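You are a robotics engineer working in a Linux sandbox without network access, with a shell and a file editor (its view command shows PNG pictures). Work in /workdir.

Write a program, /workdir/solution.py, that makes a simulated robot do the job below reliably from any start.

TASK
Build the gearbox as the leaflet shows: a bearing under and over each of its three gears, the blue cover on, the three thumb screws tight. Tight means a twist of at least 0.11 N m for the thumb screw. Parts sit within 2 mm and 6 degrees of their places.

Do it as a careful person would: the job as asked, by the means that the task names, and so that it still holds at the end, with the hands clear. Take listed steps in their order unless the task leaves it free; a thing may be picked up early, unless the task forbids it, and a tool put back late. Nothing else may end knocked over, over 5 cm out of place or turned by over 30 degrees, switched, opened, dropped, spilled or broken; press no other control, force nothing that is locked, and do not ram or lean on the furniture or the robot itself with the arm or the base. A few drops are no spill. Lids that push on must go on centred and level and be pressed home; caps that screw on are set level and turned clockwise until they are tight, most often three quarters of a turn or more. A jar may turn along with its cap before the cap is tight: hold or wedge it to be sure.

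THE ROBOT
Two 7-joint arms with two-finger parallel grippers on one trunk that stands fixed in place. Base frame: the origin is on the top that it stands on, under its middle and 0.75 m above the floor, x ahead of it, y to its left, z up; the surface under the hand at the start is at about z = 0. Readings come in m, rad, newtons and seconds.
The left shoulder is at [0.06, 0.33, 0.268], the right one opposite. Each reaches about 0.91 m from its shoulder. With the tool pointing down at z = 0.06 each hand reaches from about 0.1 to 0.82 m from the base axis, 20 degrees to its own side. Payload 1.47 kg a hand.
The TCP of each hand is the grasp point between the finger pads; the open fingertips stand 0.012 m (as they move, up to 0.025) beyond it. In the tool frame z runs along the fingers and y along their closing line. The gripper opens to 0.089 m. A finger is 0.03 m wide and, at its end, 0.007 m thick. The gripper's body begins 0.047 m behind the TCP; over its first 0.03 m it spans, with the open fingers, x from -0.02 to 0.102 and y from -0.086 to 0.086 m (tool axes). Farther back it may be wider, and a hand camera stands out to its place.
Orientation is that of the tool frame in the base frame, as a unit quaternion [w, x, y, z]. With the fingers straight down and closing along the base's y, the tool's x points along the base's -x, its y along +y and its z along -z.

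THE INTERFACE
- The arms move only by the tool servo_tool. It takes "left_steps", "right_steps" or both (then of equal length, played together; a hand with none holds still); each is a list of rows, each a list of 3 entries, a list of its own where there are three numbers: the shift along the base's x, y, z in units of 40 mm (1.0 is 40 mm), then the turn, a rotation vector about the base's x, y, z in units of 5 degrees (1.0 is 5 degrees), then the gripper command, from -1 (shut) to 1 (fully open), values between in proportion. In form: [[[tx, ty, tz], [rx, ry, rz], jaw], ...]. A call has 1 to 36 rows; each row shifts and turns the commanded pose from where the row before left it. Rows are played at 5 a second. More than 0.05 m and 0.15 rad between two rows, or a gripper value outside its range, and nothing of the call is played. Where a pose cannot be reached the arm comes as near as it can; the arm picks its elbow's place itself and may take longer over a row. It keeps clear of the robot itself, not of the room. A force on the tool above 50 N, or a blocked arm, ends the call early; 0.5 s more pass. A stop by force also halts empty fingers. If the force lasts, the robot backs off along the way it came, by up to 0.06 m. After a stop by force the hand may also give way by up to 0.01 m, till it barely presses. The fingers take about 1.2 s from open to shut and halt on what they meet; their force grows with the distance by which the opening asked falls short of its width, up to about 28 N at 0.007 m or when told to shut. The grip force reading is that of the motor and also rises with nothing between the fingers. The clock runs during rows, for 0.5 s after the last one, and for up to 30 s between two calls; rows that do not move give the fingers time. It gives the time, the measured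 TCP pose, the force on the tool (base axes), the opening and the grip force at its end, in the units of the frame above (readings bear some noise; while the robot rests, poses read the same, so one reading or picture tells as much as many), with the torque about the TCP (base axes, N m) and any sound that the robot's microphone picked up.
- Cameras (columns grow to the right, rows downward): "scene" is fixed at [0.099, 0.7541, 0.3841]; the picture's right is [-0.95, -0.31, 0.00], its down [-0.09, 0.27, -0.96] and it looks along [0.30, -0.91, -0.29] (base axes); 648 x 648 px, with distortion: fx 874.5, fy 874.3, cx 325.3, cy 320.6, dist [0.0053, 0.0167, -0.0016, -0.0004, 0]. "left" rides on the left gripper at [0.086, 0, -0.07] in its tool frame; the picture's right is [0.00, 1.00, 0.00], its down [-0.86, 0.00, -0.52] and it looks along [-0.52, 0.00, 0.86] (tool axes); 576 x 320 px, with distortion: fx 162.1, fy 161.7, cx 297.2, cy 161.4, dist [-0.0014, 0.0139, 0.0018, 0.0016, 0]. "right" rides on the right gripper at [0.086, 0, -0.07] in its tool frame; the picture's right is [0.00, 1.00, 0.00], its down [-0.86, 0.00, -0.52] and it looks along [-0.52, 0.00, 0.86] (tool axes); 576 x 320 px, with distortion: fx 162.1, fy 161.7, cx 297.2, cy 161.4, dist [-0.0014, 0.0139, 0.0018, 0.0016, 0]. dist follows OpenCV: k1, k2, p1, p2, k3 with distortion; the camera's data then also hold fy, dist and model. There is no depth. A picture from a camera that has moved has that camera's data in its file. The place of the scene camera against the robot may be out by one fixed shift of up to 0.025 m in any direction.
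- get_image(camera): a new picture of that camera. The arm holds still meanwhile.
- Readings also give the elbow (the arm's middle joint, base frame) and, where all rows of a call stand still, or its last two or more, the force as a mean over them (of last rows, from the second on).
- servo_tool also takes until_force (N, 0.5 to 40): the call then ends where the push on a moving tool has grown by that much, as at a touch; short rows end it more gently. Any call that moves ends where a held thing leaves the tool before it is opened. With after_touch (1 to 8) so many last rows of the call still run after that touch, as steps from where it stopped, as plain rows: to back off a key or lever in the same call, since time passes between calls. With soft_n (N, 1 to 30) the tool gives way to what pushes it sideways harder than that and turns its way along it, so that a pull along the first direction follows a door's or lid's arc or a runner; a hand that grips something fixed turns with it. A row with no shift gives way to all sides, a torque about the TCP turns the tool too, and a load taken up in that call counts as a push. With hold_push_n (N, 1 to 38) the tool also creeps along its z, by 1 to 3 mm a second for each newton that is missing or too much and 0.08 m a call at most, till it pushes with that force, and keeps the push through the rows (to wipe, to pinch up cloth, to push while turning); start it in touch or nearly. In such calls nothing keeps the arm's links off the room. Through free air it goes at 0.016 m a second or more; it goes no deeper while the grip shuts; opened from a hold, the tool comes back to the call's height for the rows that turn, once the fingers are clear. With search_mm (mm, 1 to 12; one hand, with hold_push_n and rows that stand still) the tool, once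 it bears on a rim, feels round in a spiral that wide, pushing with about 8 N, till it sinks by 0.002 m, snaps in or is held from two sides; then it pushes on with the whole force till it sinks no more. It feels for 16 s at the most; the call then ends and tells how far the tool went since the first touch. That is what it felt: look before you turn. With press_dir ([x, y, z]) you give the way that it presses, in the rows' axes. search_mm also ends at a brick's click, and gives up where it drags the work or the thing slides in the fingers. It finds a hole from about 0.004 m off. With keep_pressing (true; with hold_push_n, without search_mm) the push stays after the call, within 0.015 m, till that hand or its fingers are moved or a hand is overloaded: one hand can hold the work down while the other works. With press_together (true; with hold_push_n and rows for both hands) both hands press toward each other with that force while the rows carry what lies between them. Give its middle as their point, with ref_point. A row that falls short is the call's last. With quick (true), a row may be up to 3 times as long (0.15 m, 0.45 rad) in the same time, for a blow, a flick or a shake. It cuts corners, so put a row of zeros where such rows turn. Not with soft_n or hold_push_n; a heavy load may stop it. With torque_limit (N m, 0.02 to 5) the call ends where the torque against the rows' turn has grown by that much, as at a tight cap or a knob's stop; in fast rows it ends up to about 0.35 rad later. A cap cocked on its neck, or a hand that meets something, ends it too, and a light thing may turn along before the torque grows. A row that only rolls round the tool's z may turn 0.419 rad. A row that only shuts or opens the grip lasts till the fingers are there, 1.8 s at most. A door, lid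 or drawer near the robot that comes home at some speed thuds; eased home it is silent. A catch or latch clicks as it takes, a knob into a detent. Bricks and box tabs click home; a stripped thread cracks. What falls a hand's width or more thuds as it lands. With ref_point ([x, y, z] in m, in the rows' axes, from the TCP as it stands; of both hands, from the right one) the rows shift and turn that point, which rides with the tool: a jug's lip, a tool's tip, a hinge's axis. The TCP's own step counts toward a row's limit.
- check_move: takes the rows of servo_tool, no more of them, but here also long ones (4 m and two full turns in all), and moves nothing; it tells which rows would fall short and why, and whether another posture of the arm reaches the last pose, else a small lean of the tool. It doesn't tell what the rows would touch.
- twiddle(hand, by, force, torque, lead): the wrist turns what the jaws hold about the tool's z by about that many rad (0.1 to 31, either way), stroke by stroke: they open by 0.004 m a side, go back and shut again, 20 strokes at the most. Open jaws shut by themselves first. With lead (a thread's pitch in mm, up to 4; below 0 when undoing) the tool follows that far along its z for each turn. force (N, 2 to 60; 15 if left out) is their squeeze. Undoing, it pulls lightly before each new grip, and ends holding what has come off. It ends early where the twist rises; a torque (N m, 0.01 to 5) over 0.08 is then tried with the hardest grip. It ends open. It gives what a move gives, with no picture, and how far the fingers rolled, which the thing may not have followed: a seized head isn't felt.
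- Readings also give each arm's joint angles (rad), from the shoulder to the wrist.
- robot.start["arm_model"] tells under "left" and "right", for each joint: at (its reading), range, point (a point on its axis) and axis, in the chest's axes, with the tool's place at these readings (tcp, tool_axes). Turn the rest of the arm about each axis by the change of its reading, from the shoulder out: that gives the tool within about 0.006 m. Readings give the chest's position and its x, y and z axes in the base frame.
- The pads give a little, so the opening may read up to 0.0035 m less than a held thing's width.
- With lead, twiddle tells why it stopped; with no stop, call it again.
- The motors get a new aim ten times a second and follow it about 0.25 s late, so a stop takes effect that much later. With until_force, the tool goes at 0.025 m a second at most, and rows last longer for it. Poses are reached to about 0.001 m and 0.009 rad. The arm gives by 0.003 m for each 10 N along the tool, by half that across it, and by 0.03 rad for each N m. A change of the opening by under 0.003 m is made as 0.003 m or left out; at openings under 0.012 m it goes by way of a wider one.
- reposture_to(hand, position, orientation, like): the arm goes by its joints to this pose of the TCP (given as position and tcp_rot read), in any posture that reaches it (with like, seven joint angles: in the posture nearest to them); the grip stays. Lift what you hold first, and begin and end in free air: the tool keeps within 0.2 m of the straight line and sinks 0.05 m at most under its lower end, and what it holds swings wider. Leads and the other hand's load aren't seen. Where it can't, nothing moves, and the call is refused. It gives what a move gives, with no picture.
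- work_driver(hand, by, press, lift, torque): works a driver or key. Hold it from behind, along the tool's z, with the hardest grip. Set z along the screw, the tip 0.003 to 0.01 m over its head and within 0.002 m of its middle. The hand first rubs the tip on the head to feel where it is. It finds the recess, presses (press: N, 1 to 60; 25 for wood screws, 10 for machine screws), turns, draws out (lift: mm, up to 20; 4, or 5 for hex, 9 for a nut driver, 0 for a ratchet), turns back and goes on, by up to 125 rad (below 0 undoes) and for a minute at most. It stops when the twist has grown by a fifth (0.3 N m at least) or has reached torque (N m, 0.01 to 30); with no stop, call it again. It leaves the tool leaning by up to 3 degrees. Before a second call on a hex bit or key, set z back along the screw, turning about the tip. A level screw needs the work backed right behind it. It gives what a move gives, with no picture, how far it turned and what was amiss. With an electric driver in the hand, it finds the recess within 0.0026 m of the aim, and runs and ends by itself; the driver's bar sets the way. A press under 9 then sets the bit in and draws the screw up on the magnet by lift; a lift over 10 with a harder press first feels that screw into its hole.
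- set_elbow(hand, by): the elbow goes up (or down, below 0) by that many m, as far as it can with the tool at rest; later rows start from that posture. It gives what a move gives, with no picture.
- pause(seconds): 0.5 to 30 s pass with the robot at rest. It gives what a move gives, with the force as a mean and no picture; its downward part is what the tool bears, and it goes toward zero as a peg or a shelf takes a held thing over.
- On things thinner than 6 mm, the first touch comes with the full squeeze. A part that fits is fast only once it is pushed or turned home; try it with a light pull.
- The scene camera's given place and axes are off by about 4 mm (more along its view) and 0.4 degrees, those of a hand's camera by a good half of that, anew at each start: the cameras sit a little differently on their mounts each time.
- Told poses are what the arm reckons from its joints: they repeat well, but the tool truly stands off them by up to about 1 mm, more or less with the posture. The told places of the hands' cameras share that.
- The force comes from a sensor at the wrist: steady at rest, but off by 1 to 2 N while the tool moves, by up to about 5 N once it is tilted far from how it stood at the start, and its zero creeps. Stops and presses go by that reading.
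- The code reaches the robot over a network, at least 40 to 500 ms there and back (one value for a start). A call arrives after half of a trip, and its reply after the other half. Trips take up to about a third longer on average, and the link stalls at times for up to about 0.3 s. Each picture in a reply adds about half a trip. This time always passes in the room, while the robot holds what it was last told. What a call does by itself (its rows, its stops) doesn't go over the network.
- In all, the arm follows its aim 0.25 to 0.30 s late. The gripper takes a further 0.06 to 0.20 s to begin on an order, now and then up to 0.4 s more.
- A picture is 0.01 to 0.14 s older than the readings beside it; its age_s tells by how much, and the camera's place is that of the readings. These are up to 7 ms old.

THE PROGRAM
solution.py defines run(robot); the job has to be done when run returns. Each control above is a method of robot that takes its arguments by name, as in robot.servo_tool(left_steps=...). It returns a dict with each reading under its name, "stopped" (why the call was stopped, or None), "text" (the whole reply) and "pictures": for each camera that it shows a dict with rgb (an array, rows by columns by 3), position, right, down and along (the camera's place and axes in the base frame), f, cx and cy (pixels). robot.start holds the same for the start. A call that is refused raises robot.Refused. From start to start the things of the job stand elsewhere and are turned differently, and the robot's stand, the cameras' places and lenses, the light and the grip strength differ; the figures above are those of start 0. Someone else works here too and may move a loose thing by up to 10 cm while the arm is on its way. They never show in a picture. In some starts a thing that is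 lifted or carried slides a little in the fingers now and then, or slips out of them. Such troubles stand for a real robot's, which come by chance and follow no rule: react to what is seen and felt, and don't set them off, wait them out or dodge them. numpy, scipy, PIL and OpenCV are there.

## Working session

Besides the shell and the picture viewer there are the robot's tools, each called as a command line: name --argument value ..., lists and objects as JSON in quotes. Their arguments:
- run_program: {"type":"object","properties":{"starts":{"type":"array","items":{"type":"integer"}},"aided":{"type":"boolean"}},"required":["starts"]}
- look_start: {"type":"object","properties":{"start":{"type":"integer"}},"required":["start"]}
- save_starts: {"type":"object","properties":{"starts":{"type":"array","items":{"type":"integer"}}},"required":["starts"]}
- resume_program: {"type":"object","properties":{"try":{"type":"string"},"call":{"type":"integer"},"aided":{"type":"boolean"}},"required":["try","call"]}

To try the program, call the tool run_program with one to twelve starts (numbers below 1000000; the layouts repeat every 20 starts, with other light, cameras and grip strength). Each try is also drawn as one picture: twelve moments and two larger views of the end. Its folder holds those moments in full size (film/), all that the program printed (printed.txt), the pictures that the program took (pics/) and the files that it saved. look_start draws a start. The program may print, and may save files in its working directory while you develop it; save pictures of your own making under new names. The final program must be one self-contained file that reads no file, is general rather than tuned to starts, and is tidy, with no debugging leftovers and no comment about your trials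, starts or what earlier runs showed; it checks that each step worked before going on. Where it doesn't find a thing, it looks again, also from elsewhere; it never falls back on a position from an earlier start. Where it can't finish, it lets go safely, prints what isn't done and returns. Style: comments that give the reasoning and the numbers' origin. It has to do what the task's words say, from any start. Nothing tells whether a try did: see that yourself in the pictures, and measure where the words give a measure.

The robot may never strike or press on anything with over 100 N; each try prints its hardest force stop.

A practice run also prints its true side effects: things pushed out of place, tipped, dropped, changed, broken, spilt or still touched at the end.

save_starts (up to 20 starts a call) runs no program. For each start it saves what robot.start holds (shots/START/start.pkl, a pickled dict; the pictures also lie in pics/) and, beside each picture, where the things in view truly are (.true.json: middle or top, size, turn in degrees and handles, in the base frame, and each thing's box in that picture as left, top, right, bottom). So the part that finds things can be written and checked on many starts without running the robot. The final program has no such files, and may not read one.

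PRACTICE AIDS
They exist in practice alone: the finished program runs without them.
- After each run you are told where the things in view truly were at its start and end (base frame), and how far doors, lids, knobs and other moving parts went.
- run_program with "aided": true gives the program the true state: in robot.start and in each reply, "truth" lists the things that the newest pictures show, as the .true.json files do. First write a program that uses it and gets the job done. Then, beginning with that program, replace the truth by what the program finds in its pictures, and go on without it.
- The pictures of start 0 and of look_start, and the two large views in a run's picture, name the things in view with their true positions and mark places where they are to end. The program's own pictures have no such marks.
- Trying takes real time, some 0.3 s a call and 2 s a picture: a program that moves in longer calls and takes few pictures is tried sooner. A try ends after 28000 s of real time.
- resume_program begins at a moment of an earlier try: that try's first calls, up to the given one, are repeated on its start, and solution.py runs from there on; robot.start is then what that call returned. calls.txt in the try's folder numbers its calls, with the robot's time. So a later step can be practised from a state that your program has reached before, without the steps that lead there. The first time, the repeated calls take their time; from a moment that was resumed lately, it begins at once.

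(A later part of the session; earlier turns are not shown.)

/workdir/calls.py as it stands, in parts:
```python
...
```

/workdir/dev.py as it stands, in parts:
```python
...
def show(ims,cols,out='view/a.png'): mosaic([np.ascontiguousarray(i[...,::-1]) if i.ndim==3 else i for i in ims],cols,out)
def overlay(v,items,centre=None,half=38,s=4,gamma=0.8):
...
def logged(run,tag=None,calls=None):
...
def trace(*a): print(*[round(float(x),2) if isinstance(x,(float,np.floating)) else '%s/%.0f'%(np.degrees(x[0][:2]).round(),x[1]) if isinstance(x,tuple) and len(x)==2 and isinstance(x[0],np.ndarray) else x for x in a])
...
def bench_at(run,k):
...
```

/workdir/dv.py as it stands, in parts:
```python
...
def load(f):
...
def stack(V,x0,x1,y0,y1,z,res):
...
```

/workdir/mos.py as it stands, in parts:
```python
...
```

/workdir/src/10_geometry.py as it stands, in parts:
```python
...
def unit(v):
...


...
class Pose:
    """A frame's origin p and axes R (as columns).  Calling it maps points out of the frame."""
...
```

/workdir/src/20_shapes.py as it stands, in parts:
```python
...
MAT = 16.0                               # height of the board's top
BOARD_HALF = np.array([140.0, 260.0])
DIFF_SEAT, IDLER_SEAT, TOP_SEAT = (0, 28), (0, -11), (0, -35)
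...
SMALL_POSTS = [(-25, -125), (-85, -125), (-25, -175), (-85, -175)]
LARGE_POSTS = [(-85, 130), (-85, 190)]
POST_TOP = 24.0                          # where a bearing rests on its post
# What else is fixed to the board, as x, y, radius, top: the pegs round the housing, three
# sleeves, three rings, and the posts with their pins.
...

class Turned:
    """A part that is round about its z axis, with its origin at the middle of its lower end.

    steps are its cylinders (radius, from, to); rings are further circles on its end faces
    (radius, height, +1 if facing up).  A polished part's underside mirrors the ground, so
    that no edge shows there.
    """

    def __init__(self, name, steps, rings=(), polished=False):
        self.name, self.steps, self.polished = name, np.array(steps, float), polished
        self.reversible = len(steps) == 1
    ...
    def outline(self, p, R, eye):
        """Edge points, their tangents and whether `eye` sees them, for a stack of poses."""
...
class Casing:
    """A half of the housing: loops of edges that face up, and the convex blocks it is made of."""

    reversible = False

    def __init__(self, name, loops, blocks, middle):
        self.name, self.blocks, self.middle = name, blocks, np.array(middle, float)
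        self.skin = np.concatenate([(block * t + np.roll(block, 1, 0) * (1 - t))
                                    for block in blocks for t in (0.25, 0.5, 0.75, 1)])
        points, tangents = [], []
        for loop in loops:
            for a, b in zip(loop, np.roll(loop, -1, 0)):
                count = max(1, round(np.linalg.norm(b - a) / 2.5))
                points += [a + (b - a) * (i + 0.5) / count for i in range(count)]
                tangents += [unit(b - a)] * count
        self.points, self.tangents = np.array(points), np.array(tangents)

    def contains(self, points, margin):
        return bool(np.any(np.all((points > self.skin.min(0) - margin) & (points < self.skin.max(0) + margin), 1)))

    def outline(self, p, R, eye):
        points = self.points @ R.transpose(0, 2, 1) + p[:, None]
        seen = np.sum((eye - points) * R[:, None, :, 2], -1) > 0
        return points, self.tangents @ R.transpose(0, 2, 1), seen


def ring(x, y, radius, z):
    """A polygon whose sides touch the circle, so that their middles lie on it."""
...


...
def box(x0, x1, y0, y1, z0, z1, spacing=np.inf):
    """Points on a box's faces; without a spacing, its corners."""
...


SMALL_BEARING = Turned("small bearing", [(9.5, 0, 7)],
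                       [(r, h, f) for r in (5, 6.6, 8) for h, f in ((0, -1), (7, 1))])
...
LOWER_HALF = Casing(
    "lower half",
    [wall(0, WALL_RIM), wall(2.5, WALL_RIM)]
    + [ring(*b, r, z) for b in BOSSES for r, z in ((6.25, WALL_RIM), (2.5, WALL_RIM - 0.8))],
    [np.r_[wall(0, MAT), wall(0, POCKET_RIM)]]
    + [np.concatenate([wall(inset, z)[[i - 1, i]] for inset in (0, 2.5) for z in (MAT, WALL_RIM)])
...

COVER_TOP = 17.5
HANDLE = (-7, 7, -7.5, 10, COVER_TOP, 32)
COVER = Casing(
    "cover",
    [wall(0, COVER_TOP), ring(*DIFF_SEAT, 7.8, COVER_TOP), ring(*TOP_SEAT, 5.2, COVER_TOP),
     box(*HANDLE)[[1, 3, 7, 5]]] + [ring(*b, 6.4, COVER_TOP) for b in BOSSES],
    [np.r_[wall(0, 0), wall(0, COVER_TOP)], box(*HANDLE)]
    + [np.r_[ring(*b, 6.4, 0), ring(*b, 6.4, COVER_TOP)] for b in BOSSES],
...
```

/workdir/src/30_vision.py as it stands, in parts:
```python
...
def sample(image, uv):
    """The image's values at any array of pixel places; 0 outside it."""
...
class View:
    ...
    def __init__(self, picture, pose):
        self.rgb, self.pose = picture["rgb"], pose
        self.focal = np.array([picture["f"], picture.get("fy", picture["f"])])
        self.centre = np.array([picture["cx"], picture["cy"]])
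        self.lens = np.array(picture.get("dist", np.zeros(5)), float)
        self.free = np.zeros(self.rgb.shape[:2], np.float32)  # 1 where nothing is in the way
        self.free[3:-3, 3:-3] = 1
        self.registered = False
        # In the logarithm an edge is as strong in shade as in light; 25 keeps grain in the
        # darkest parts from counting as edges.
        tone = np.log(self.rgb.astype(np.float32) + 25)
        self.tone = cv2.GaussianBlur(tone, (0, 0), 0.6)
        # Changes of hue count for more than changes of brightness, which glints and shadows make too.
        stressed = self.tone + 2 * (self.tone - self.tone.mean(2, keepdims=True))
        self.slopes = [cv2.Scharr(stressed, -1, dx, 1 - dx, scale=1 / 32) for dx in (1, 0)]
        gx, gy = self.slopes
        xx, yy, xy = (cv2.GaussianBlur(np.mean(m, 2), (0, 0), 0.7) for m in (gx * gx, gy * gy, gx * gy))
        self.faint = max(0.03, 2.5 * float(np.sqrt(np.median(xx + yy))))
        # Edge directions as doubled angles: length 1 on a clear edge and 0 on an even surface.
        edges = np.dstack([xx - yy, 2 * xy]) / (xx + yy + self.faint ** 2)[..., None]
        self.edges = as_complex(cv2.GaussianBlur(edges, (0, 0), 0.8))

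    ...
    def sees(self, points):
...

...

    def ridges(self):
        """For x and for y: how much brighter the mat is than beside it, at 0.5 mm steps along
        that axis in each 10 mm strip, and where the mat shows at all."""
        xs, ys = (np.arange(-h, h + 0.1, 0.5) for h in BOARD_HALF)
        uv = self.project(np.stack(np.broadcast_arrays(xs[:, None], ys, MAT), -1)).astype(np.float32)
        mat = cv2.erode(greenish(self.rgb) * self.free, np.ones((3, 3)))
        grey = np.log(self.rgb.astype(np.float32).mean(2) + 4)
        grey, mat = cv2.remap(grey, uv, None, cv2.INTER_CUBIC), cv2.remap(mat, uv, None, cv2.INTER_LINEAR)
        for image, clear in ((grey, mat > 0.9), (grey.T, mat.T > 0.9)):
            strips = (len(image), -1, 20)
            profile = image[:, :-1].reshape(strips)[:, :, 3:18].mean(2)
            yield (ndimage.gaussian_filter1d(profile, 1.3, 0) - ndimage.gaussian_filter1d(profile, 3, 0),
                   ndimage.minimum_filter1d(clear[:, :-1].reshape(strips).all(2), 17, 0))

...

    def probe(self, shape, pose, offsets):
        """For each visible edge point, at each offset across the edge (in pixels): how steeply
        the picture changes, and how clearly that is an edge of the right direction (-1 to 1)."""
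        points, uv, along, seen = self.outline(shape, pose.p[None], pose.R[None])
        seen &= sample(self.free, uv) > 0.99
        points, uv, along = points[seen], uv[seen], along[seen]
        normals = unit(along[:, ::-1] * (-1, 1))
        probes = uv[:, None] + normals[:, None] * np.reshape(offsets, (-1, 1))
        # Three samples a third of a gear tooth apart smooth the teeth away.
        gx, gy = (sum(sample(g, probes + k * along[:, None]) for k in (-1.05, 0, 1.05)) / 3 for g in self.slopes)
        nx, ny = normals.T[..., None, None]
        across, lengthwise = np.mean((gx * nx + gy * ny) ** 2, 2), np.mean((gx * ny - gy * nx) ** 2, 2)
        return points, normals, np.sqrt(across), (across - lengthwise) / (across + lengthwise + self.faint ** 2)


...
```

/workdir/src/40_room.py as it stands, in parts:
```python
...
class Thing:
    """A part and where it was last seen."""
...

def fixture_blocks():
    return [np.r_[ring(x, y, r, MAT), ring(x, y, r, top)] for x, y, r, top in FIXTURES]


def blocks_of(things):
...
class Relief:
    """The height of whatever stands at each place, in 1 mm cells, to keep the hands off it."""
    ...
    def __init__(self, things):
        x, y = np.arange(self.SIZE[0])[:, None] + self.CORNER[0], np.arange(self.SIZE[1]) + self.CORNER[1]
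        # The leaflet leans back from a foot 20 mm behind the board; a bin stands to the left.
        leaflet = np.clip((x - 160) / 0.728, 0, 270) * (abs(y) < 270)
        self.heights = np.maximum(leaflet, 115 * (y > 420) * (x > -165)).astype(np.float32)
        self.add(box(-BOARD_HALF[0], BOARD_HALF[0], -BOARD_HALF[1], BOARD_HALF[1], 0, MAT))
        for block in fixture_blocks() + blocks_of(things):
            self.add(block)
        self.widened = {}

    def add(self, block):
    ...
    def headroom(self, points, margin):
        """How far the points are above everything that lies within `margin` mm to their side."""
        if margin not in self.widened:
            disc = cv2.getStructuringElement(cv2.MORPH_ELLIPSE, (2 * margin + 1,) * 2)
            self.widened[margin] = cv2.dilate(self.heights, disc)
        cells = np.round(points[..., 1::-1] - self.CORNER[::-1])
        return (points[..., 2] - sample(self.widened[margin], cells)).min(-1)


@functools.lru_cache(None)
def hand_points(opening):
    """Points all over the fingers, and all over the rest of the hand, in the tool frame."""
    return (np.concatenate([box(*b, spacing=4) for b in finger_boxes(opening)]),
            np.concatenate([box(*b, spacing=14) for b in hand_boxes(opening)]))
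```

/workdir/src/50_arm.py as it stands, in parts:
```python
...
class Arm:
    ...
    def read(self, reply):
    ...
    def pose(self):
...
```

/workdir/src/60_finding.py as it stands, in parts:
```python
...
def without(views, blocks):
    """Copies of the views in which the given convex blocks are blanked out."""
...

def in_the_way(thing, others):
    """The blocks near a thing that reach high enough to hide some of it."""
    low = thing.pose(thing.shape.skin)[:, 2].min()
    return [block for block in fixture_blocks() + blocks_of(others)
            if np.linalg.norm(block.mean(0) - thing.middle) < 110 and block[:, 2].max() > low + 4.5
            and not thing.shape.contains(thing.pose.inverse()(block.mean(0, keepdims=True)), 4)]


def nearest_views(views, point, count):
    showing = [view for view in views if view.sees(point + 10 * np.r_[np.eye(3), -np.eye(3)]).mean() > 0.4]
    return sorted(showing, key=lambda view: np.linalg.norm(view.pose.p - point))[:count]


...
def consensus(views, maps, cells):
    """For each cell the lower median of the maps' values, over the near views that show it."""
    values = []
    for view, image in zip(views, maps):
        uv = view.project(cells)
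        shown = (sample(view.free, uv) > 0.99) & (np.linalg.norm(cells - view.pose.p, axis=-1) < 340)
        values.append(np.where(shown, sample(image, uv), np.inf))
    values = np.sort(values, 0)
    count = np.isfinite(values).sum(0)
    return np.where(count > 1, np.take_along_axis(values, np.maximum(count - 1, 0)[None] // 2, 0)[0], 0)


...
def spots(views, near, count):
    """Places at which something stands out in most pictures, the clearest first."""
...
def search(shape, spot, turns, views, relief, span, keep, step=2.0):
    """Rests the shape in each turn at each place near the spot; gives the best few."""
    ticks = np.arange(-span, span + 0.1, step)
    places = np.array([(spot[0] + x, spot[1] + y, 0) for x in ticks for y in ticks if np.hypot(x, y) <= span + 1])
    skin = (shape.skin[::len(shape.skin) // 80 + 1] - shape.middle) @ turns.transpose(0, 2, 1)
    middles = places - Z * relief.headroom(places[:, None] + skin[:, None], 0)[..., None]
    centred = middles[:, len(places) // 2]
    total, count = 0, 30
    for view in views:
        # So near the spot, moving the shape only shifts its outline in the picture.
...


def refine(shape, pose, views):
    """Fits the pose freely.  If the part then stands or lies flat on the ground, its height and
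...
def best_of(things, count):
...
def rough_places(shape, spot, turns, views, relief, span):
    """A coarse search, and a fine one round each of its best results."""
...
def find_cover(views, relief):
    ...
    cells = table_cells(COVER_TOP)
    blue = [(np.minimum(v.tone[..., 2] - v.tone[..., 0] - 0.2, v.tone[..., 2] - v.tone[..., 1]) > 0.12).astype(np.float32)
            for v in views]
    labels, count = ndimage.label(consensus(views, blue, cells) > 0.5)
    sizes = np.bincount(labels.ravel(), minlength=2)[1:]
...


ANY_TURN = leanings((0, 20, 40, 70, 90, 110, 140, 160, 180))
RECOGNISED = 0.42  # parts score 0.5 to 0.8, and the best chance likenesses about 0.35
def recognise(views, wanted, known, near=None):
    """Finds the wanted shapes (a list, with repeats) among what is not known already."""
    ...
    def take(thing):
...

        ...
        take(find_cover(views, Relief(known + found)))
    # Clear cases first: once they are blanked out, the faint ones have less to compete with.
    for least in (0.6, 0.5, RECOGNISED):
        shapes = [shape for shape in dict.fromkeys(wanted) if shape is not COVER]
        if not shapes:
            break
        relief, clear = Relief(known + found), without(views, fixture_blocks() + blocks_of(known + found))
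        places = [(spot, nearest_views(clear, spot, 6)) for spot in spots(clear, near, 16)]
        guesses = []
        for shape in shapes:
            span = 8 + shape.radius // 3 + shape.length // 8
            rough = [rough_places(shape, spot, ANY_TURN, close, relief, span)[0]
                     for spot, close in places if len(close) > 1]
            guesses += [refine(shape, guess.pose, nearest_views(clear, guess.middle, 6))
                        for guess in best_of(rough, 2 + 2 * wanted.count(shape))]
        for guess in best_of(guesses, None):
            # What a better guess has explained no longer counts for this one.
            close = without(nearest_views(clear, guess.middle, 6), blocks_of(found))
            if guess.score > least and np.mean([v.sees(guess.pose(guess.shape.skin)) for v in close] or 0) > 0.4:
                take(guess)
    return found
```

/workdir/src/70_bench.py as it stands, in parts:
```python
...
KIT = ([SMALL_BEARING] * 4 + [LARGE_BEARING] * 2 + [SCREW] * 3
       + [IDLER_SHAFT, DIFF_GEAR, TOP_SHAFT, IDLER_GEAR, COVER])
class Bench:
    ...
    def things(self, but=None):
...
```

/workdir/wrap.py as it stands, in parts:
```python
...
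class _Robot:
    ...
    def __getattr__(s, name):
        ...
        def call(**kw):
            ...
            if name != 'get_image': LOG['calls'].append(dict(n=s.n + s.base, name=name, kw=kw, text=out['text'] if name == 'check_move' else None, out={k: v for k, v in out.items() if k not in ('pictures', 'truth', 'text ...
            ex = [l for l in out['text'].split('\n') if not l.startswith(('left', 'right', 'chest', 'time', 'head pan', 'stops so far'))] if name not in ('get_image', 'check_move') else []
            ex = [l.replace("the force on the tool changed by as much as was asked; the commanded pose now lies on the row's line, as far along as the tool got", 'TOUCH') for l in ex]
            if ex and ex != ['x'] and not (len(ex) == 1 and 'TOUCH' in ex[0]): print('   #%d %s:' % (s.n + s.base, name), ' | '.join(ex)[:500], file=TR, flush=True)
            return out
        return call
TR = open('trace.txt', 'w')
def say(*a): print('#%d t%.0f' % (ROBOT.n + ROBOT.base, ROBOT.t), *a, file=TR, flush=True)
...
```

View /workdir/view/a.png

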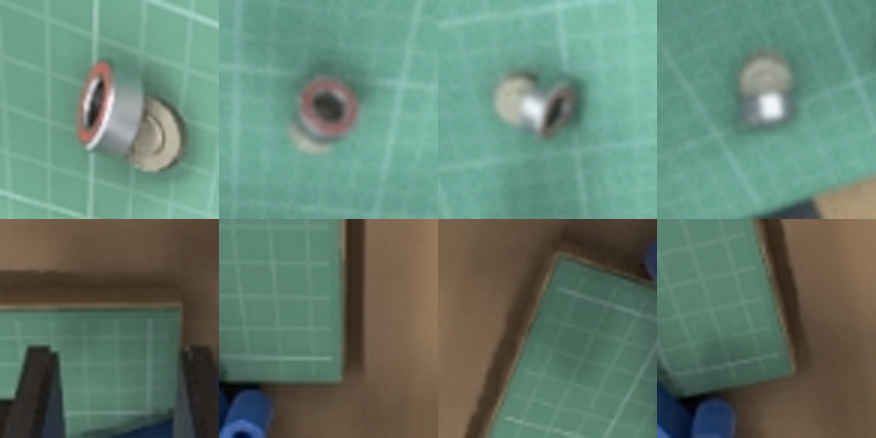

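```bash
cd /workdir && sed -n '/checkpoint 13$/,$p' runs/017_start5/trace.txt | cut -c1-170 | head -6; sed -n '/checkpoint 6$/,$p' runs/017_start7/trace.txt | cut -c1-170 | head -6; python3 - <<'E'
import pickle,collections,re
for r in ('017_start5','017_start7'):
    C=pickle.load(open(f'/workdir/runs/{r}/log.pkl','rb'))['calls']
    K=[c for c in C if c['name']=='check_move' and 'short' in c['text']]
    for c in K[:3]+K[-2:]: print(r,c['n'],list(c['kw'])[0],len(list(c['kw'].values())[0]),c['text'][:420])
E
```

```text
#536 t866 === checkpoint 13
   #537 servo_tool: hardest press of base, trunk or arm so far: 84 N
   #538 servo_tool: hardest press of base, trunk or arm so far: 84 N
   #539 servo_tool: hardest press of base, trunk or arm so far: 84 N
   #540 servo_tool: hardest press of base, trunk or arm so far: 84 N
   #542 servo_tool: hardest press of base, trunk or arm so far: 84 N
#354 t582 === checkpoint 6
#363 t598 found the idler gear [-170.34  200.03    5.  ] [-0.  0. -1.] 0.63
#375 t608 no plan idler gear 36 14
#390 t612 no plan idler gear 606 14
#390 t612 SETBACK the hands cannot get at the idler gear [ -19.4  -495.62  328.93]
#397 t625 found the idler gear [-170.23  199.83    5.  ] [-0. -0. -1.] 0.61
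017_start5 546 right_steps 26 right hand would fall short: row 1, 2, 3, 4, 5, 6, 7 (row 1: the arm would meet the other arm; short by 0.007 m and 0.122 rad; another posture of the arm reaches the last pose)
017_start5 547 right_steps 19 right hand would fall short: row 1, 2, 3, 4, 5, 6, 7, 8, 9, 10, 11, 12, 13 (row 1: the arm would meet the other arm; short by 0.005 m and 0.244 rad; another posture of the arm reaches the last pose)
017_start5 548 right_steps 21 right hand would fall short: row 1, 2, 3, 4, 5, 6, 7, 8, 9, 10, 11, 12, 13, 14 (row 1: the arm would meet the other arm; short by 0.004 m and 0.244 rad; another posture of the arm reaches the last pose)
017_start5 649 right_steps 23 right hand would fall short: row 2, 3, 4, 5, 6, 7, 8, 9, 10, 11, 12, 13, 14 (row 2: the arm would meet the other arm; short by 0.005 m and 0.244 rad; another posture of the arm reaches the last pose)
017_start5 650 right_steps 27 right hand would fall short: row 1, 2, 3, 4, 5, 6, 7, 8, 9, 10, 11, 12, 13, 14, 15, 16 (row 1: the arm would meet the other arm; short by 0.004 m and 0.227 rad; another posture of the arm reaches the last pose)
017_start7 204 right_steps 22 right hand would fall short: row 1, 2, 7, 8 (row 1: the arm would meet the other arm; short by 0.022 m and 0.105 rad; another posture of the arm reaches the last pose)
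017_start7 205 right_steps 23 right hand would fall short: row 1, 2, 3, 8, 9 (row 1: the arm would meet the other arm; short by 0.015 m and 0.087 rad; another posture of the arm reaches the last pose)
017_start7 206 right_steps 31 right hand would fall short: row 1, 2, 7, 8 (row 1: the arm would meet the other arm; short by 0.022 m and 0.105 rad; another posture of the arm reaches the last pose)
017_start7 456 right_steps 30 right hand would fall short: row 18, 19, 20, 21, 22, 23, 24 (row 18: the arm would meet the other arm; short by 0.011 m and 0.035 rad; another posture of the arm reaches the last pose)
017_start7 457 right_steps 34 right hand would fall short: row 18, 19, 20, 21, 22, 23, 24, 25 (row 18: the arm would meet the other arm; short by 0.023 m and 0.052 rad; another posture of the arm reaches the last pose)
```

```bash
cd /workdir && grep -c "hardest" runs/017_start*/trace.txt; grep -n -B6 -m1 "hardest" runs/017_start5/trace.txt | cut -c1-200; grep "hardest" runs/017_start5/trace.txt | awk '{print $1,$(NF-1)}' | uniq -f1; sed -i "s/'head pan', 'stops so far'))/'head pan', 'stops so far') + tuple(SEEN))/; s/^TR = open/SEEN = set()\nTR = open/; s/^            if ex and ex != \['x'\]/            SEEN.update(l for l in ex if l.startswith('hardest'))\n&/" wrap.py; grep -n SEEN wrap.py | cut -c1-120
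```

```text
runs/017_start0/trace.txt:0
runs/017_start2/trace.txt:0
runs/017_start4/trace.txt:0
runs/017_start5/trace.txt:186
runs/017_start6/trace.txt:0
runs/017_start7/trace.txt:0
runs/017_start8/trace.txt:245
runs/017_start9/trace.txt:0
93-#308 t491 load small bearing 18.4 [0.51 0.52 0.5 ] [-0.07 -0.05 -0.11] [ 0.31  0.03 -3.51] True
94-#308 t491 housing [-0.05 -0.37  0.  ] 0.07 0.79 True
95-#312 t496   feel start [0.27 0.01 9.64] [0.2, 0.0, 0.1] 18.4
96-#313 t499   feel down [ 0.27 -0.29 -0.46] [0.1, -0.2, 0.5] 18.4
97-#319 t507 seated small bearing [ 0.15 -0.26  0.29  4.49  4.8  -0.09] 0.72 0.73
98-#319 t507 === checkpoint 8
99:   #344 servo_tool: the right forearm leant on something, up to 51 N | hardest press of base, trunk or arm so far: 51 N | stopped in row 2 (right hand): the arm was blocked (forearm on something ou
#344 measured
#352 51
#386 hand):
#387 51
#416 hand):
#417 51
#418 hand):
#419 51
#445 hand):
#446 51
#460 measured
#461 51
#462 measured
#463 84
#464 measured
#465 84
#479 hand):
#480 84
#552 measured
#553 84
#566 measured
#567 84
#580 measured
#581 84
#594 measured
#595 84
#608 measured
#609 84
#623 measured
#624 84
#637 measured
#638 84
#652 measured
15:            ex = [l for l in out['text'].split('\n') if not l.startswith(('left', 'right', 'chest', 'time', 'head pan
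17:            SEEN.update(l for l in ex if l.startswith('hardest'))
21:SEEN = set()
```

```bash
cd /workdir && for s in 5 8; do echo == $s; sed 's/| hardest press of base, trunk or arm so far: [0-9]* N//; s/hardest press of base, trunk or arm so far: [0-9]* N//' runs/017_start$s/trace.txt | grep -v 'servo_tool: *$\|set_elbow: *$\|servo_tool:  *| TOUCH$' | grep -n "leant\|blocked\|plan \|stopped\|SETBACK\|found" | grep -B2 -A1 "leant\|blocked" | cut -c1-330 | head -24; done; python3 calls.py 017_start5 342 346 j
```

```text
== 5
89:#298 t478 found the idler's upper bearing [ -85.   -174.98   27.5 ] [0. 0. 1.] 0.8
90:#299 t478 plan small bearing left 0.05 0 pick [0. 0.]/75 place [0. 0.]/90 29.0 19 [ 0.    0.   19.96]
99:   #344 servo_tool: the right forearm leant on something, up to 51 N  | stopped in row 2 (right hand): the arm was blocked (forearm on something outside); the commanded pose is now the measured one
100:   #346 servo_tool: the right forearm leant on something, up to 45 N  | stopped in row 4 (right hand): the arm was blocked (forearm on something outside); the commanded pose is now the measured one
101:   #348 servo_tool: the right forearm leant on something, up to 23 N  | stopped in row 5 (right hand): the arm was blocked (forearm on something outside); the commanded pose is now the measured one
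102:   #350 servo_tool: the right forearm leant on something, up to 48 N  | stopped in row 4 (right hand): the arm was blocked (forearm on something outside); the commanded pose is now the measured one
103:#372 t576 found the top shaft's upper bearing [ -84.44 -124.49   27.5 ] [0. 0. 1.] 0.78
--
137:   #445 servo_tool:  | stopped in row 25 (right hand): TOUCH
141:#458 t722 found thumb screw 1 [-120.53   84.5    24.  ] [0.07 1.   0.  ] 0.63
142:   #460 servo_tool: the right forearm leant on something, up to 31 N  | stopped in row 20 (right hand): the arm was blocked (forearm on something outside); the commanded pose is now the measured one
143:   #462 servo_tool: the right forearm leant on something, up to 88 N  | stopped in row 3 (right hand): the arm was blocked (forearm on something outside); the commanded pose is now the measured one
144:   #464 servo_tool: the right forearm leant on something, up to 34 N  | stopped in row 3 (right hand): the arm was blocked; the commanded pose is now the measured one
145:#465 t737 no plan thumb screw 24 10
--
170:#545 t886 found thumb screw 3 [-158.71  173.54    8.  ] [ 0.02 -1.   -0.  ] 0.62
171:#545 t886 no plan thumb screw 0 0
172:   #552 servo_tool: the right forearm leant on something, up to 29 N  | stopped in row 30 (right hand): the arm was blocked (forearm on something outside); the commanded pose is now the measured one
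173:#552 t896 no plan thumb screw 24 8
174:#552 t896 SETBACK the hands cannot get at the thumb screw [-21.47 394.5  328.9 ]
175:   #553 servo_tool: the right forearm leant on something, up to 15 N 
176:   #554 servo_tool: the right forearm leant on something, up to 29 N 
177:#559 t907 found thumb screw 3 [-158.55  173.6     8.  ] [ 0.05 -1.    0.  ] 0.68
178:#559 t907 no plan thumb screw 0 0
== 8
108:#366 t636 plan large bearing right 1.15 0 pick [0. 0.]/-75 place [0. 0.]/-90 34.0 24 [ 0.    0.   19.88]
121:#397 t698 found the cover [  64.53 -201.32   33.5 ] [0. 0. 1.] 0.78
122:   #399 servo_tool: the right forearm leant on something, up to 50 N  | stopped in row 7 (right hand): the arm was blocked (forearm on something outside); the commanded pose is now the measured one
123:#400 t702 plan cover left 2.25 0 pick [0. 0.]/-115 place [0. 0.]/90 24.0 14 [ 0.    0.   13.42]
342 servo_tool left 1 [-0.   0.  19.9] -0.68 {} -> (529.7, [0.1912, -0.2803, 0.1495], [0.5, -0.1, 0.3], 0.014, [1.089, 0.62, 0.367, 1.449, -0.241, 1.114, -0.072], 'None')
343 servo_tool left 36 [140.  750.2 179.8] -0.68 {} -> (537.6, [0.3306, 0.4702, 0.3276], [0.4, 0.0, 0.6], 0.014, [-0.033, -0.637, -0.318, 2.288, -0.188, 1.468, 1.297], 'None')
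344 servo_tool right 26 [  49.8   49.7 -198.6] -0.68 {} -> (539.4, [0.3311, -0.4694, 0.3295], [0.3, 0.2, 0.4], 0.014, [-2.658, 0.815, 2.524, 2.265, -0.45, 1.581, 1.55], 'stopped in row 2 (right hand):')
346 servo_tool right 26 [  48.9  134.6 -199.4] -0.68 {} -> (541.8, [0.3363, -0.4619, 0.3179], [0.4, 0.2, 0.2], 0.014, [-2.655, 0.815, 2.529, 2.309, -0.461, 1.536, 1.354], 'stopped in row 4 (right hand):')
```

```bash
cd /workdir && ls runs/017_start5/film | head -20; python3 - <<'E'
import pickle,numpy as np
for s in range(20):
    st=pickle.load(open(f'/workdir/shots/{s}/start.pkl','rb')); print(s,np.round(st['pictures']['scene']['position'],2),end='; ')
print(np.array(st['arm_model']['right']['range']).T)
C=pickle.load(open(f'/workdir/runs/017_start5/log.pkl','rb'))['calls']
for c in C:
    if c['name']!='check_move' and (c['n'] in (344,346,348,350,352,460,462,464,552) or 290<c['n']<300): print(c['n'],c['name'],list(c['kw'])[0][:5],c['out']['right_position'],c['out']['right_elbow'],c['out']['right_joint angles'])
E
```

```text
00_0s.png
01_41s.png
02_80s.png
03_103s.png
04_183s.png
05_253s.png
06_357s.png
07_491s.png
08_675s.png
09_795s.png
10_931s.png
11_1045s.png
0 [0.1  0.75 0.38]; 1 [-0.04  0.74  0.74]; 2 [-0.08 -0.    0.77]; 3 [-0.08 -0.01  0.77]; 4 [0.02 0.   0.97]; 5 [-0.08  0.01  0.77]; 6 [0.07 0.74 0.34]; 7 [0.01 0.75 0.36]; 8 [-0.03  0.08  0.97]; 9 [0.06 0.76 0.49]; 10 [0.1  0.13 0.97]; 11 [ 0.09 -0.01  1.01]; 12 [ 0.01 -0.01  0.96]; 13 [0.13 0.73 0.43]; 14 [-0.15  0.15  1.31]; 15 [-0.08  0.05  0.94]; 16 [-0.1  -0.28  0.82]; 17 [-0.09  0.13  0.94]; 18 [-0.01  0.8   0.41]; 19 [-0.14 -0.44  0.76]; [[-3.05433 -2.02458 -3.05433 -0.05236 -3.05433 -1.65806 -3.05433]
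 [ 3.05433  2.05949  3.05433  3.15905  3.05433  3.10669  3.05433]]
291 servo_tool left_ [0.3303, -0.4693, 0.3287] [-0.0869, -0.452, 0.496] [-2.615, 0.833, 2.494, 2.258, -0.464, 1.6, 1.614]
293 servo_tool left_ [0.3303, -0.4693, 0.3287] [-0.0869, -0.452, 0.496] [-2.615, 0.833, 2.494, 2.258, -0.464, 1.6, 1.614]
295 servo_tool left_ [0.3303, -0.4693, 0.3287] [-0.0869, -0.452, 0.496] [-2.615, 0.833, 2.494, 2.258, -0.464, 1.6, 1.614]
297 servo_tool left_ [0.3303, -0.4693, 0.3287] [-0.0869, -0.452, 0.496] [-2.615, 0.833, 2.494, 2.258, -0.464, 1.6, 1.614]
344 servo_tool right [0.3311, -0.4694, 0.3295] [-0.0889, -0.4419, 0.4998] [-2.658, 0.815, 2.524, 2.265, -0.45, 1.581, 1.55]
346 servo_tool right [0.3363, -0.4619, 0.3179] [-0.0881, -0.4432, 0.5] [-2.655, 0.815, 2.529, 2.309, -0.461, 1.536, 1.354]
348 servo_tool right [0.3487, -0.4406, 0.2958] [-0.0781, -0.4511, 0.5029] [-2.594, 0.799, 2.508, 2.361, -0.469, 1.477, 1.094]
350 servo_tool right [0.3628, -0.4181, 0.277] [-0.063, -0.453, 0.509] [-2.541, 0.759, 2.494, 2.396, -0.461, 1.407, 0.866]
352 servo_tool right [0.3798, -0.08, 0.1296] [0.11, -0.3392, 0.5612] [-1.358, 0.147, 2.028, 2.417, -0.18, 0.799, -0.768]
460 servo_tool right [0.4289, -0.2924, 0.2712] [0.04, -0.47, 0.5299] [-1.993, 0.599, 2.293, 2.255, -0.445, 1.33, 1.401]
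462 servo_tool right [0.4204, -0.32, 0.2807] [0.0191, -0.467, 0.5289] [-2.124, 0.614, 2.363, 2.264, -0.44, 1.361, 1.421]
464 servo_tool right [0.4113, -0.3474, 0.2889] [-0.002, -0.4621, 0.5271] [-2.248, 0.634, 2.414, 2.271, -0.424, 1.382, 1.429]
552 servo_tool right [0.4155, -0.3722, 0.2797] [-0.001, -0.471, 0.523] [-2.229, 0.651, 2.334, 2.267, -0.461, 1.375, 1.417]
```

```bash
cd /workdir && python3 - <<'E'
import cv2,numpy as np
a=[cv2.imread('runs/017_start5/film/'+f) for f in ('07_491s.png','10_931s.png')]
print(a[0].shape)
cv2.imwrite('view/a.png',np.hstack([cv2.resize(i,None,fx=640/i.shape[1],fy=640/i.shape[1],interpolation=cv2.INTER_AREA) for i in a]))
E
```

```text
(400, 640, 3)
```

View /workdir/view/a.png

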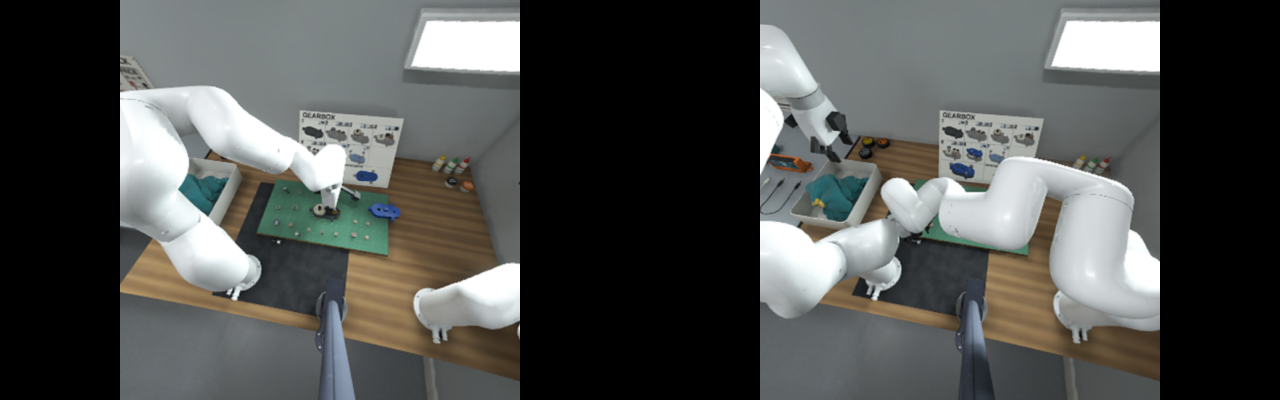

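```bash
cd /workdir && for s in 0 5 7 9; do grep -v "hardest" runs/017_start$s/trace.txt | grep -B4 -A2 "SETBACK.*slipped" | grep -v " take \| plan \|checkpoint" | cut -c1-175 | sed "s/^/$s /"; done; grep -B13 "does not go in" runs/017_start7/trace.txt | cut -c1-170; cat runs/017_start*/trace.txt | grep " seated " | python3 -c "
import sys,re,collections
D=collections.defaultdict(list)
for l in sys.stdin:
    m=re.search(r'seated (.*?) \[(.*)\] (\S+) (\S+)',l); D[m[1]].append([*map(float,m[2].split()),float(m[3]),float(m[4])])
import numpy as np
for k,v in D.items():
    v=np.array(v); print(k,len(v),'xy',np.hypot(v[:,0],v[:,1]).max().round(1),'z',v[:,2].min(),v[:,2].max(),'tilt',np.hypot(v[:,3],v[:,4]).max().round(1),'agree',np.sort(v[:,7])[[0,1,len(v)//2]])"
```

```text
0 #454 t814 gripped 16.0 [ 0.23 -0.71  0.55] [0.2, -0.1, -0.9]
0    #456 servo_tool: stopped in row 4 (right hand): the held thing left the tool; the commanded pose is now the measured one
0 #456 t817 SETBACK the thumb screw slipped out of the fingers [-58.93 207.86  99.03]
0 #463 t828 found thumb screw 2 [111.73 212.19  23.94] [-0.98 -0.22  0.  ] 0.67
5 #118 t208 gripped 18.9 [0.18 0.1  0.84] [0.3, -0.3, 0.7]
5    #119 servo_tool: stopped in row 4 (right hand): the held thing left the tool; the commanded pose is now the measured one
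5 #119 t209 SETBACK the small bearing slipped out of the fingers [ -84.98 -125.32   60.6 ]
5 #125 t219 found the idler's lower bearing [ -24.82 -174.71   27.5 ] [0. 0. 1.] 0.78
7 #95 t180 gripped 18.9 [ 0.26 -0.11  0.03] [-0.3, 0.1, 0.2]
7    #96 servo_tool: stopped in row 5 (right hand): the held thing left the tool; the commanded pose is now the measured one
7 #96 t181 SETBACK the small bearing slipped out of the fingers [ -24.99 -119.63   64.98]
7 #102 t191 found the top shaft's lower bearing [ -85.09 -124.75   27.5 ] [0. 0. 1.] 0.73
7 #111 t202 gripped 18.9 [-0.3   0.18 -0.76] [-0.2, 0.2, 0.3]
7    #113 servo_tool: stopped in row 7 (right hand): the held thing left the tool; the commanded pose is now the measured one
7 #113 t206 SETBACK the small bearing slipped out of the fingers [-21.22 -51.55  96.8 ]
7 #119 t216 found the top shaft's lower bearing [ -25.02 -174.76   27.5 ] [0. 0. 1.] 0.72
9 #372 t698 gripped 14.0 [ 0.23 -0.16  0.18] [-0.8, 0.7, 0.3]
9    #374 servo_tool: stopped in row 6 (right hand): the held thing left the tool; the commanded pose is now the measured one
9 #374 t702 SETBACK the cover slipped out of the fingers [  57.1  -110.09  124.9 ]
9 #392 t731 found the cover [  71.05 -163.83   33.5 ] [ 0. -0.  1.] 0.8
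#303 t479 gripped 9.6 [ 0.03  0.17 -0.1 ] [0.1, 0.3, 0.4]
#306 t484 load top shaft 5.6 [0.1  0.17 0.17] [0.45 0.23 0.19] [0.48 0.73 1.07] True
#306 t484 housing [ 0.61 -0.7   0.  ] -0.26 0.78 True
#310 t489   feel start [ 0.62 -1.28 10.96] [-2.9, 3.9, 19.7] 5.6
#311 t490   feel down [ 0.52 -0.88 10.96] [-1.0, 1.1, 1.8] 5.6
#312 t491   feel {'hold_push_n': 5} [ 0.52 -1.08 10.96] [-1.8, 2.2, 5.6] 5.6
#313 t492   feel down [ 0.42 -0.98 11.06] [-0.2, 0.5, 1.0] 5.6
   #314 servo_tool: the left tool went since the first touch: [-0.0018, 0.0039, 0.0]
#314 t510   feel {'hold_push_n': 8, 'search_mm': 3} [-1.27  2.53 10.86] [-1.2, -4.5, 9.5] 5.6
#315 t511   feel down [-1.07  2.53 11.06] [0.3, 0.3, 0.9] 5.6
   #316 servo_tool: the left tool went since the first touch: [-0.0003, 0.0, -0.0001]
#316 t528   feel {'hold_push_n': 8, 'search_mm': 4} [-1.17  2.03 10.86] [0.8, -0.8, 5.4] 5.6
#317 t529   feel down [-1.57  2.23 10.96] [0.7, -1.5, 0.8] 5.6
#318 t530 SETBACK the top shaft does not go in [  0.18 -33.58  80.15]
small bearing 22 xy 1.2 z -1.2 0.62 tilt 6.6 agree [0.46 0.52 0.78]
large bearing 10 xy 1.4 z -1.15 1.24 tilt 4.3 agree [0.69 0.7  0.75]
idler shaft 6 xy 1.1 z -1.13 -0.71 tilt 3.4 agree [0.47 0.47 0.57]
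differential gear 6 xy 0.9 z -0.19 0.64 tilt 1.1 agree [0.89 0.89 0.9 ]
top shaft 6 xy 0.6 z -1.09 0.45 tilt 1.3 agree [0.62 0.62 0.63]
idler gear 5 xy 1.1 z -1.15 0.07 tilt 4.0 agree [0.34 0.39 0.4 ]
cover 4 xy 0.8 z 0.27 0.35 tilt 0.8 agree [0.75 0.75 0.76]
thumb screw 11 xy 1.5 z -0.72 1.21 tilt 3.6 agree [0.43 0.43 0.49]
```

```bash
cd /workdir && python3 - <<'E'
import re,glob,collections,numpy as np
S=collections.defaultdict(list);F=collections.defaultdict(list)
for f in glob.glob('runs/01[27]_start*/trace.txt'):
    for l in open(f):
        m=re.match(r'#\d+ t\d+ (cover|differential gear|idler gear|top shaft|idler shaft|thumb screw) \[.*\] \[.*\] (\S+)$',l)
        if m: S[m[1]].append(float(m[2]))
        m=re.match(r'#\d+ t\d+ found (.*?) \[.*\] \[.*\] (\S+)$',l)
        if m: F['bearing' if 'bearing' in m[1] else re.sub(r' \d','',m[1])].append(float(m[2]))
for D in (S,F):
    for k,v in D.items(): print(k,len(v),np.sort(v)[:5],np.median(v))
    print()
E
cat > /tmp/mem.py <<'E'
import resource,os
os.chdir('/workdir'); import sys; sys.path.insert(0,'/workdir')
exec(open('/workdir/dev.py').read())
def rss(t): print(t,resource.getrusage(resource.RUSAGE_SELF).ru_maxrss//1024,round(time.process_time(),1))
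rss('start')
V=logged('017_start9',calls=range(20,80)); V=[v for v in V if v.opening<16][-22:]; rss(len(V))
T=recognise(V,KIT,[Thing(LOWER_HALF,Pose())]); rss(len(T))
E
python3 /tmp/mem.py; free -m
```

```text
cover 11 [0.77 0.77 0.77 0.77 0.78] 0.78
differential gear 11 [0.79 0.81 0.83 0.85 0.86] 0.86
idler gear 11 [0.62 0.71 0.72 0.76 0.77] 0.79
top shaft 11 [0.52 0.6  0.63 0.64 0.69] 0.7
idler shaft 11 [0.51 0.61 0.63 0.64 0.65] 0.65
thumb screw 33 [0.45 0.46 0.47 0.48 0.48] 0.52

bearing 76 [0.47 0.49 0.55 0.56 0.56] 0.77
the idler shaft 11 [0.52 0.54 0.57 0.57 0.57] 0.58
the differential gear 10 [0.79 0.83 0.84 0.86 0.87] 0.875
the top shaft 11 [0.62 0.63 0.64 0.64 0.65] 0.65
the idler gear 18 [0.61 0.61 0.61 0.62 0.63] 0.665
the cover 9 [0.78 0.78 0.78 0.79 0.8 ] 0.8
thumb screw 39 [0.45 0.47 0.49 0.5  0.5 ] 0.55

start 80 0.6
21 354 1.4
14 610 57.9
               total        used        free      shared  buff/cache   available
Mem:            3984         334        3556          13         315        3650
Swap:              0           0           0
```

```bash
cd /workdir && python3 - <<'E'
exec(open('/workdir/dev.py').read())
V=logged('017_start9',calls=range(1,420))
def best(P,lo,hi,k=0):
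    return sorted([v for v in V if lo<v.call<hi and v.sees(P+12*np.r_[np.eye(3),-np.eye(3)]).all()],key=lambda v:np.linalg.norm(v.pose.p-P))[k]
ims=[]
for P,lo,hi in (((0,28,22),1,100),((0,-23,22),1,100),((-25,-125,22),115,420),((-85,130,22),200,420),((-95,0,24),1,420),((0,135,19),1,420),((85,135,19),1,420),((-15,205,19),1,420)):
    P=np.array(P,float); v=best(P,lo,hi); d=np.linalg.norm(v.pose.p-P); print(P,v.call,round(d),(v.pose.p-P).round())
    h=int(162*(36 if P[0]==0 and P[1]<50 else 19)/d*1.25); im=overlay(v,[],P,half=h,s=6,gamma=0.55); ims.append(cv2.resize(im,(250,250),interpolation=cv2.INTER_AREA))
show(ims,4)
E
```

```text
[ 0. 28. 22.] 96 123 [ -0.  31. 119.]
[  0. -23.  22.] 50 110 [ -0. -34. 104.]
[ -25. -125.   22.] 304 132 [ -3. -10. 132.]
[-85. 130.  22.] 337 116 [ 21. -22. 112.]
[-95.   0.  24.] 223 130 [-12. -22. 127.]
[  0. 135.  19.] 337 135 [-64. -27. 115.]
[ 85. 135.  19.] 166 142 [ 24. -25. 138.]
[-15. 205.  19.] 198 134 [ 19.  12. 132.]
```

View /workdir/view/a.png

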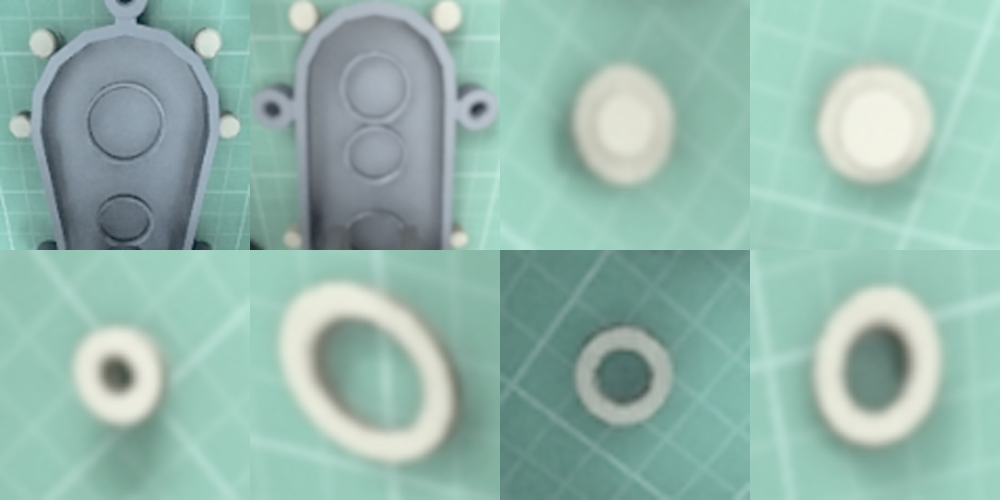

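```bash
cd /workdir && cp -r src /tmp/src_017 && python3 - <<'E'
def sub(p,*pairs):
    s=open(p).read()
    for a,b in zip(pairs[::2],pairs[1::2]):
        assert s.count(a)==1,(p,a[:60],s.count(a)); s=s.replace(a,b)
    open(p,'w').write(s)
def between(p,a,b):
    s=open(p).read(); i=s.index(a); return s[i:s.index(b,i)] if b else s[i:]
p='src/20_shapes.py'
sub(p,between(p,'# What else is fixed','\n\nclass Turned'),'',
'''    """A half of the housing: loops of edges that face up, and the convex blocks it is made of."""''',
'''    """A part that is not round: loops of edges that face up, and the convex blocks it is made of."""''',
'''COVER_TOP = 17.5
''','''PLANK = box(-BOARD_HALF[0], BOARD_HALF[0], -BOARD_HALF[1], BOARD_HALF[1], 0, MAT)
BOARD = Casing("board", [PLANK[[0, 2, 6, 4]], PLANK[[1, 3, 7, 5]]], [PLANK], (0, 0, MAT))

COVER_TOP = 17.5
''')
p='src/40_room.py'
sub(p,'''def fixture_blocks():
    return [np.r_[ring(x, y, r, MAT), ring(x, y, r, top)] for x, y, r, top in FIXTURES]
''','''def fixtures(places, steps, bore=0):
    shape = Turned("fixture", steps, [(bore, h, 1) for h in steps[0][1:] if bore])
    return [Thing(shape, Pose((*place, MAT))) for place in places]


# What is fixed to the board: the posts with their pins, the pegs round the housing and the rims
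# of its pockets, three sleeves and three rings.
FIXTURES = (fixtures(SMALL_POSTS, [(7.5, 0, 8), (4.7, 8, 11)]) + fixtures(LARGE_POSTS, [(10, 0, 8), (7.2, 8, 11)])
            + fixtures([(s * x, y) for s in (-1, 1) for x, y in ((35.6, 28), (25.3, 53), (21, -56))], [(4, 0, 8)])
            + fixtures([TOP_SEAT, IDLER_SEAT], [(10.8, 3, 7)], 9.7) + fixtures([DIFF_SEAT], [(13.3, 3, 7)], 12.2)
            + fixtures([(-95, y) for y in (-55, 0, 55)], [(6.5, 0, 14)], 2.3) + fixtures([(0, 135)], [(11.5, 0, 5)], 7.6)
            + fixtures([(85, 135)], [(9, 0, 5)], 5.2) + fixtures([(-15, 205)], [(9, 0, 7)], 5.2))
''',
'''        # The leaflet leans back from a foot 20 mm behind the board; a bin stands to the left.
        leaflet = np.clip((x - 160) / 0.728, 0, 270) * (abs(y) < 270)
        self.heights = np.maximum(leaflet, 115 * (y > 420) * (x > -165)).astype(np.float32)
        self.add(box(-BOARD_HALF[0], BOARD_HALF[0], -BOARD_HALF[1], BOARD_HALF[1], 0, MAT))
        for block in fixture_blocks() + blocks_of(things):
''','''        # The leaflet leans back from a foot 20 mm behind the board; there is a bin to the left
        # and a wall to the right.
        self.heights = np.float32(np.clip((x - 160) / 0.728, 0, 270)) * (abs(y) < 270)
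        self.heights[(y > 420) & (x > -165)] = 115
        self.heights[:, y < -635] = 900
        for block in [PLANK] + blocks_of(FIXTURES + things):
''',
'''        return (points[..., 2] - sample(self.widened[margin], cells)).min(-1)
''','''        return (points[..., 2] - sample(self.widened[margin], cells)).min(-1)

    def hides(self, points, eye):
        """Which of the points have something between them and the eye."""
        rays = points[:, None] + unit(eye - points)[:, None] * np.reshape((2, 4, 7, 11, 16, 22, 29, 37), (-1, 1))
        return self.headroom(rays, 0) < -0.5
''')
p='src/30_vision.py'
sub(p,'''        self.registered = False
        # In the log''','''        self.relief = None                                    # things that may hide others
        self.registered = False
        # In the log''',
'''        tone = np.log(self.rgb.astype(np.float32) + 25)
        self.tone = cv2.GaussianBlur(tone, (0, 0), 0.6)
''','''        tone = cv2.GaussianBlur(np.log(self.rgb.astype(np.float32) + 25), (0, 0), 0.6)
''',
'self.tone + 2 * (self.tone - self.tone.mean(2, keepdims=True))','tone + 2 * (tone - tone.mean(2, keepdims=True))',
'''    def ridges(self):''','''    def blank_edges(self, thing):
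        """Marks a known thing's edges as not seen, so that they cannot pass for another's."""
        _, uv, along = self.showing(thing.shape, thing.pose)
        cv2.polylines(self.free, np.round(np.stack([uv - 1.3 * along, uv + 1.3 * along], 1)).astype(np.int32), False, 0, 2)

    def ridges(self):''',
'''    def probe(self''','''    def showing(self, shape, pose):
        """The same for one pose, and only for the points that lie in the picture and are not hidden."""
        points, uv, along, seen = self.outline(shape, pose.p[None], pose.R[None])
        seen &= np.all((uv > 0) & (uv < self.free.shape[::-1]), -1) & (abs(along).max(-1) < 20)
        if self.relief:
            seen &= ~self.relief.hides(points[0], self.pose.p)
        return points[seen], uv[seen], along[seen]

    def probe(self''',
'''        points, uv, along, seen = self.outline(shape, pose.p[None], pose.R[None])
        seen &= sample(self.free, uv) > 0.99
        points, uv, along = points[seen], uv[seen], along[seen]
''','''        points, uv, along = self.showing(shape, pose)
        free = sample(self.free, uv) > 0.99
        points, uv, along = points[free], uv[free], along[free]
''')
p='src/60_finding.py'
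sub(p,between(p,'def in_the_way','def nearest_views'),'''def among(views, things):
    """Copies of the views in which to look at something that may lie on or against known things."""
    copies, relief = without(views, []), Relief(things)
    for view in copies:
        view.relief = relief
        for thing in things + FIXTURES + [Thing(BOARD, Pose())]:
            view.blank_edges(thing)
    return copies


''',
'''    """Rests the shape in each turn at each place near the spot; gives the best few."""
''','''    """Rests the shape in each turn at each place near the spot; gives the best few."""
    if len(turns) > 64:  # in portions, to spare memory
        return best_of([thing for half in np.array_split(turns, 2)
                        for thing in search(shape, spot, half, views, relief, span, keep, step)], keep)
''',
between(p,'    blue = [','    labels, count = ndimage.label(consensus'),'''    tones = (np.log(view.rgb.astype(np.float32) + 25).transpose(2, 0, 1) for view in views)
    blue = [np.float32(np.minimum(b - r - 0.2, b - g) > 0.12) for r, g, b in tones]
''',
between(p,'    # Clear cases first',None),'''    # Clear cases first: once they are blanked out, the faint ones have less to compete with.
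    # Most parts lie in the open, but one that fell may lie on or against something.
    for least, in_the_open in ((0.6, True), (0.5, True), (0.55, False), (RECOGNISED, True), (RECOGNISED, False)):
        shapes = [shape for shape in dict.fromkeys(wanted) if shape is not COVER]
        if not shapes:
            break
        clear = without(among(views, known + found), blocks_of(FIXTURES + known + found) if in_the_open else [])
        places = [(spot, nearest_views(clear, spot, 6)) for spot in spots(clear, near, 16 if in_the_open else 28)]
        guesses = []
        for shape in shapes:
            span = 8 + shape.radius // 3 + shape.length // 8
            rough = [rough_places(shape, spot, ANY_TURN, close, clear[0].relief, span)[0]
                     for spot, close in places if len(close) > 1]
            guesses += [refine(shape, guess.pose, nearest_views(clear, guess.middle, 6))
                        for guess in best_of(rough, 2 + 2 * wanted.count(shape))]
        earlier = len(found)
        for guess in best_of(guesses, None):
            # What a better guess has explained no longer counts for this one.
            close = without(nearest_views(clear, guess.middle, 6), blocks_of(found[earlier:]))
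            if guess.score > least and np.mean([v.sees(guess.pose(guess.shape.skin)) for v in close] or 0) > 0.35:
                take(guess)
    return found
''',
'''        values.append(np.where(shown, sample(image, uv), np.inf))''','''        values.append(np.where(shown, sample(image, uv), np.float32(np.inf)))''')
E
cat > /tmp/t1.py <<'E'
import resource,os,sys
os.chdir('/workdir'); sys.path.insert(0,'/workdir')
exec(open('/workdir/dev.py').read())
def rss(t): print(t,resource.getrusage(resource.RUSAGE_SELF).ru_maxrss//1024,round(time.process_time(),1))
V=logged('017_start9',calls=range(20,80)); V=[v for v in V if v.opening<16][-22:]; rss(len(V))
T=recognise(V,KIT,[Thing(LOWER_HALF,Pose())]); rss(len(T)); print([round(t.score,2) for t in T]); del V
b=bench_at('017_start4',8)
for calls,near in ((range(329,348),np.array([-85,-125,27.])),(range(348,376),None)):
    V=logged('017_start4',calls=calls); print([(v.call,round(v.opening)) for v in V]); V=[v for v in V if v.opening<16]
    if not V: continue
    T=recognise(V,[SMALL_BEARING],[t for t in b.things() if not(t.shape is SMALL_BEARING and t in b.loose)],near); rss(len(V))
    for t in T: print(t.middle,t.pose.axis,t.score)
E
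python3 /tmp/t1.py
```

```text
21 295 1.2
14 448 54.9
[0.75, 0.78, 0.74, 0.77, 0.76, 0.77, 0.78, 0.9, 0.85, 0.72, 0.65, 0.57, 0.54, 0.51]
[(330, 14), (332, 14), (334, 14), (336, 14), (338, 14), (340, 14), (342, 14), (344, 14), (346, 14)]
9 448 58.8
[-139.76  -61.91   25.43] [ 0.99 -0.    0.11] 0.6884169518240288
[(348, 14), (350, 14), (354, 14), (356, 14), (358, 14), (360, 14), (362, 14), (364, 14), (366, 14), (368, 14), (370, 14), (372, 14), (374, 14)]
13 448 68.6
[-299.73   72.94    8.18] [-0.83  0.04  0.56] 0.5469365983745043
```

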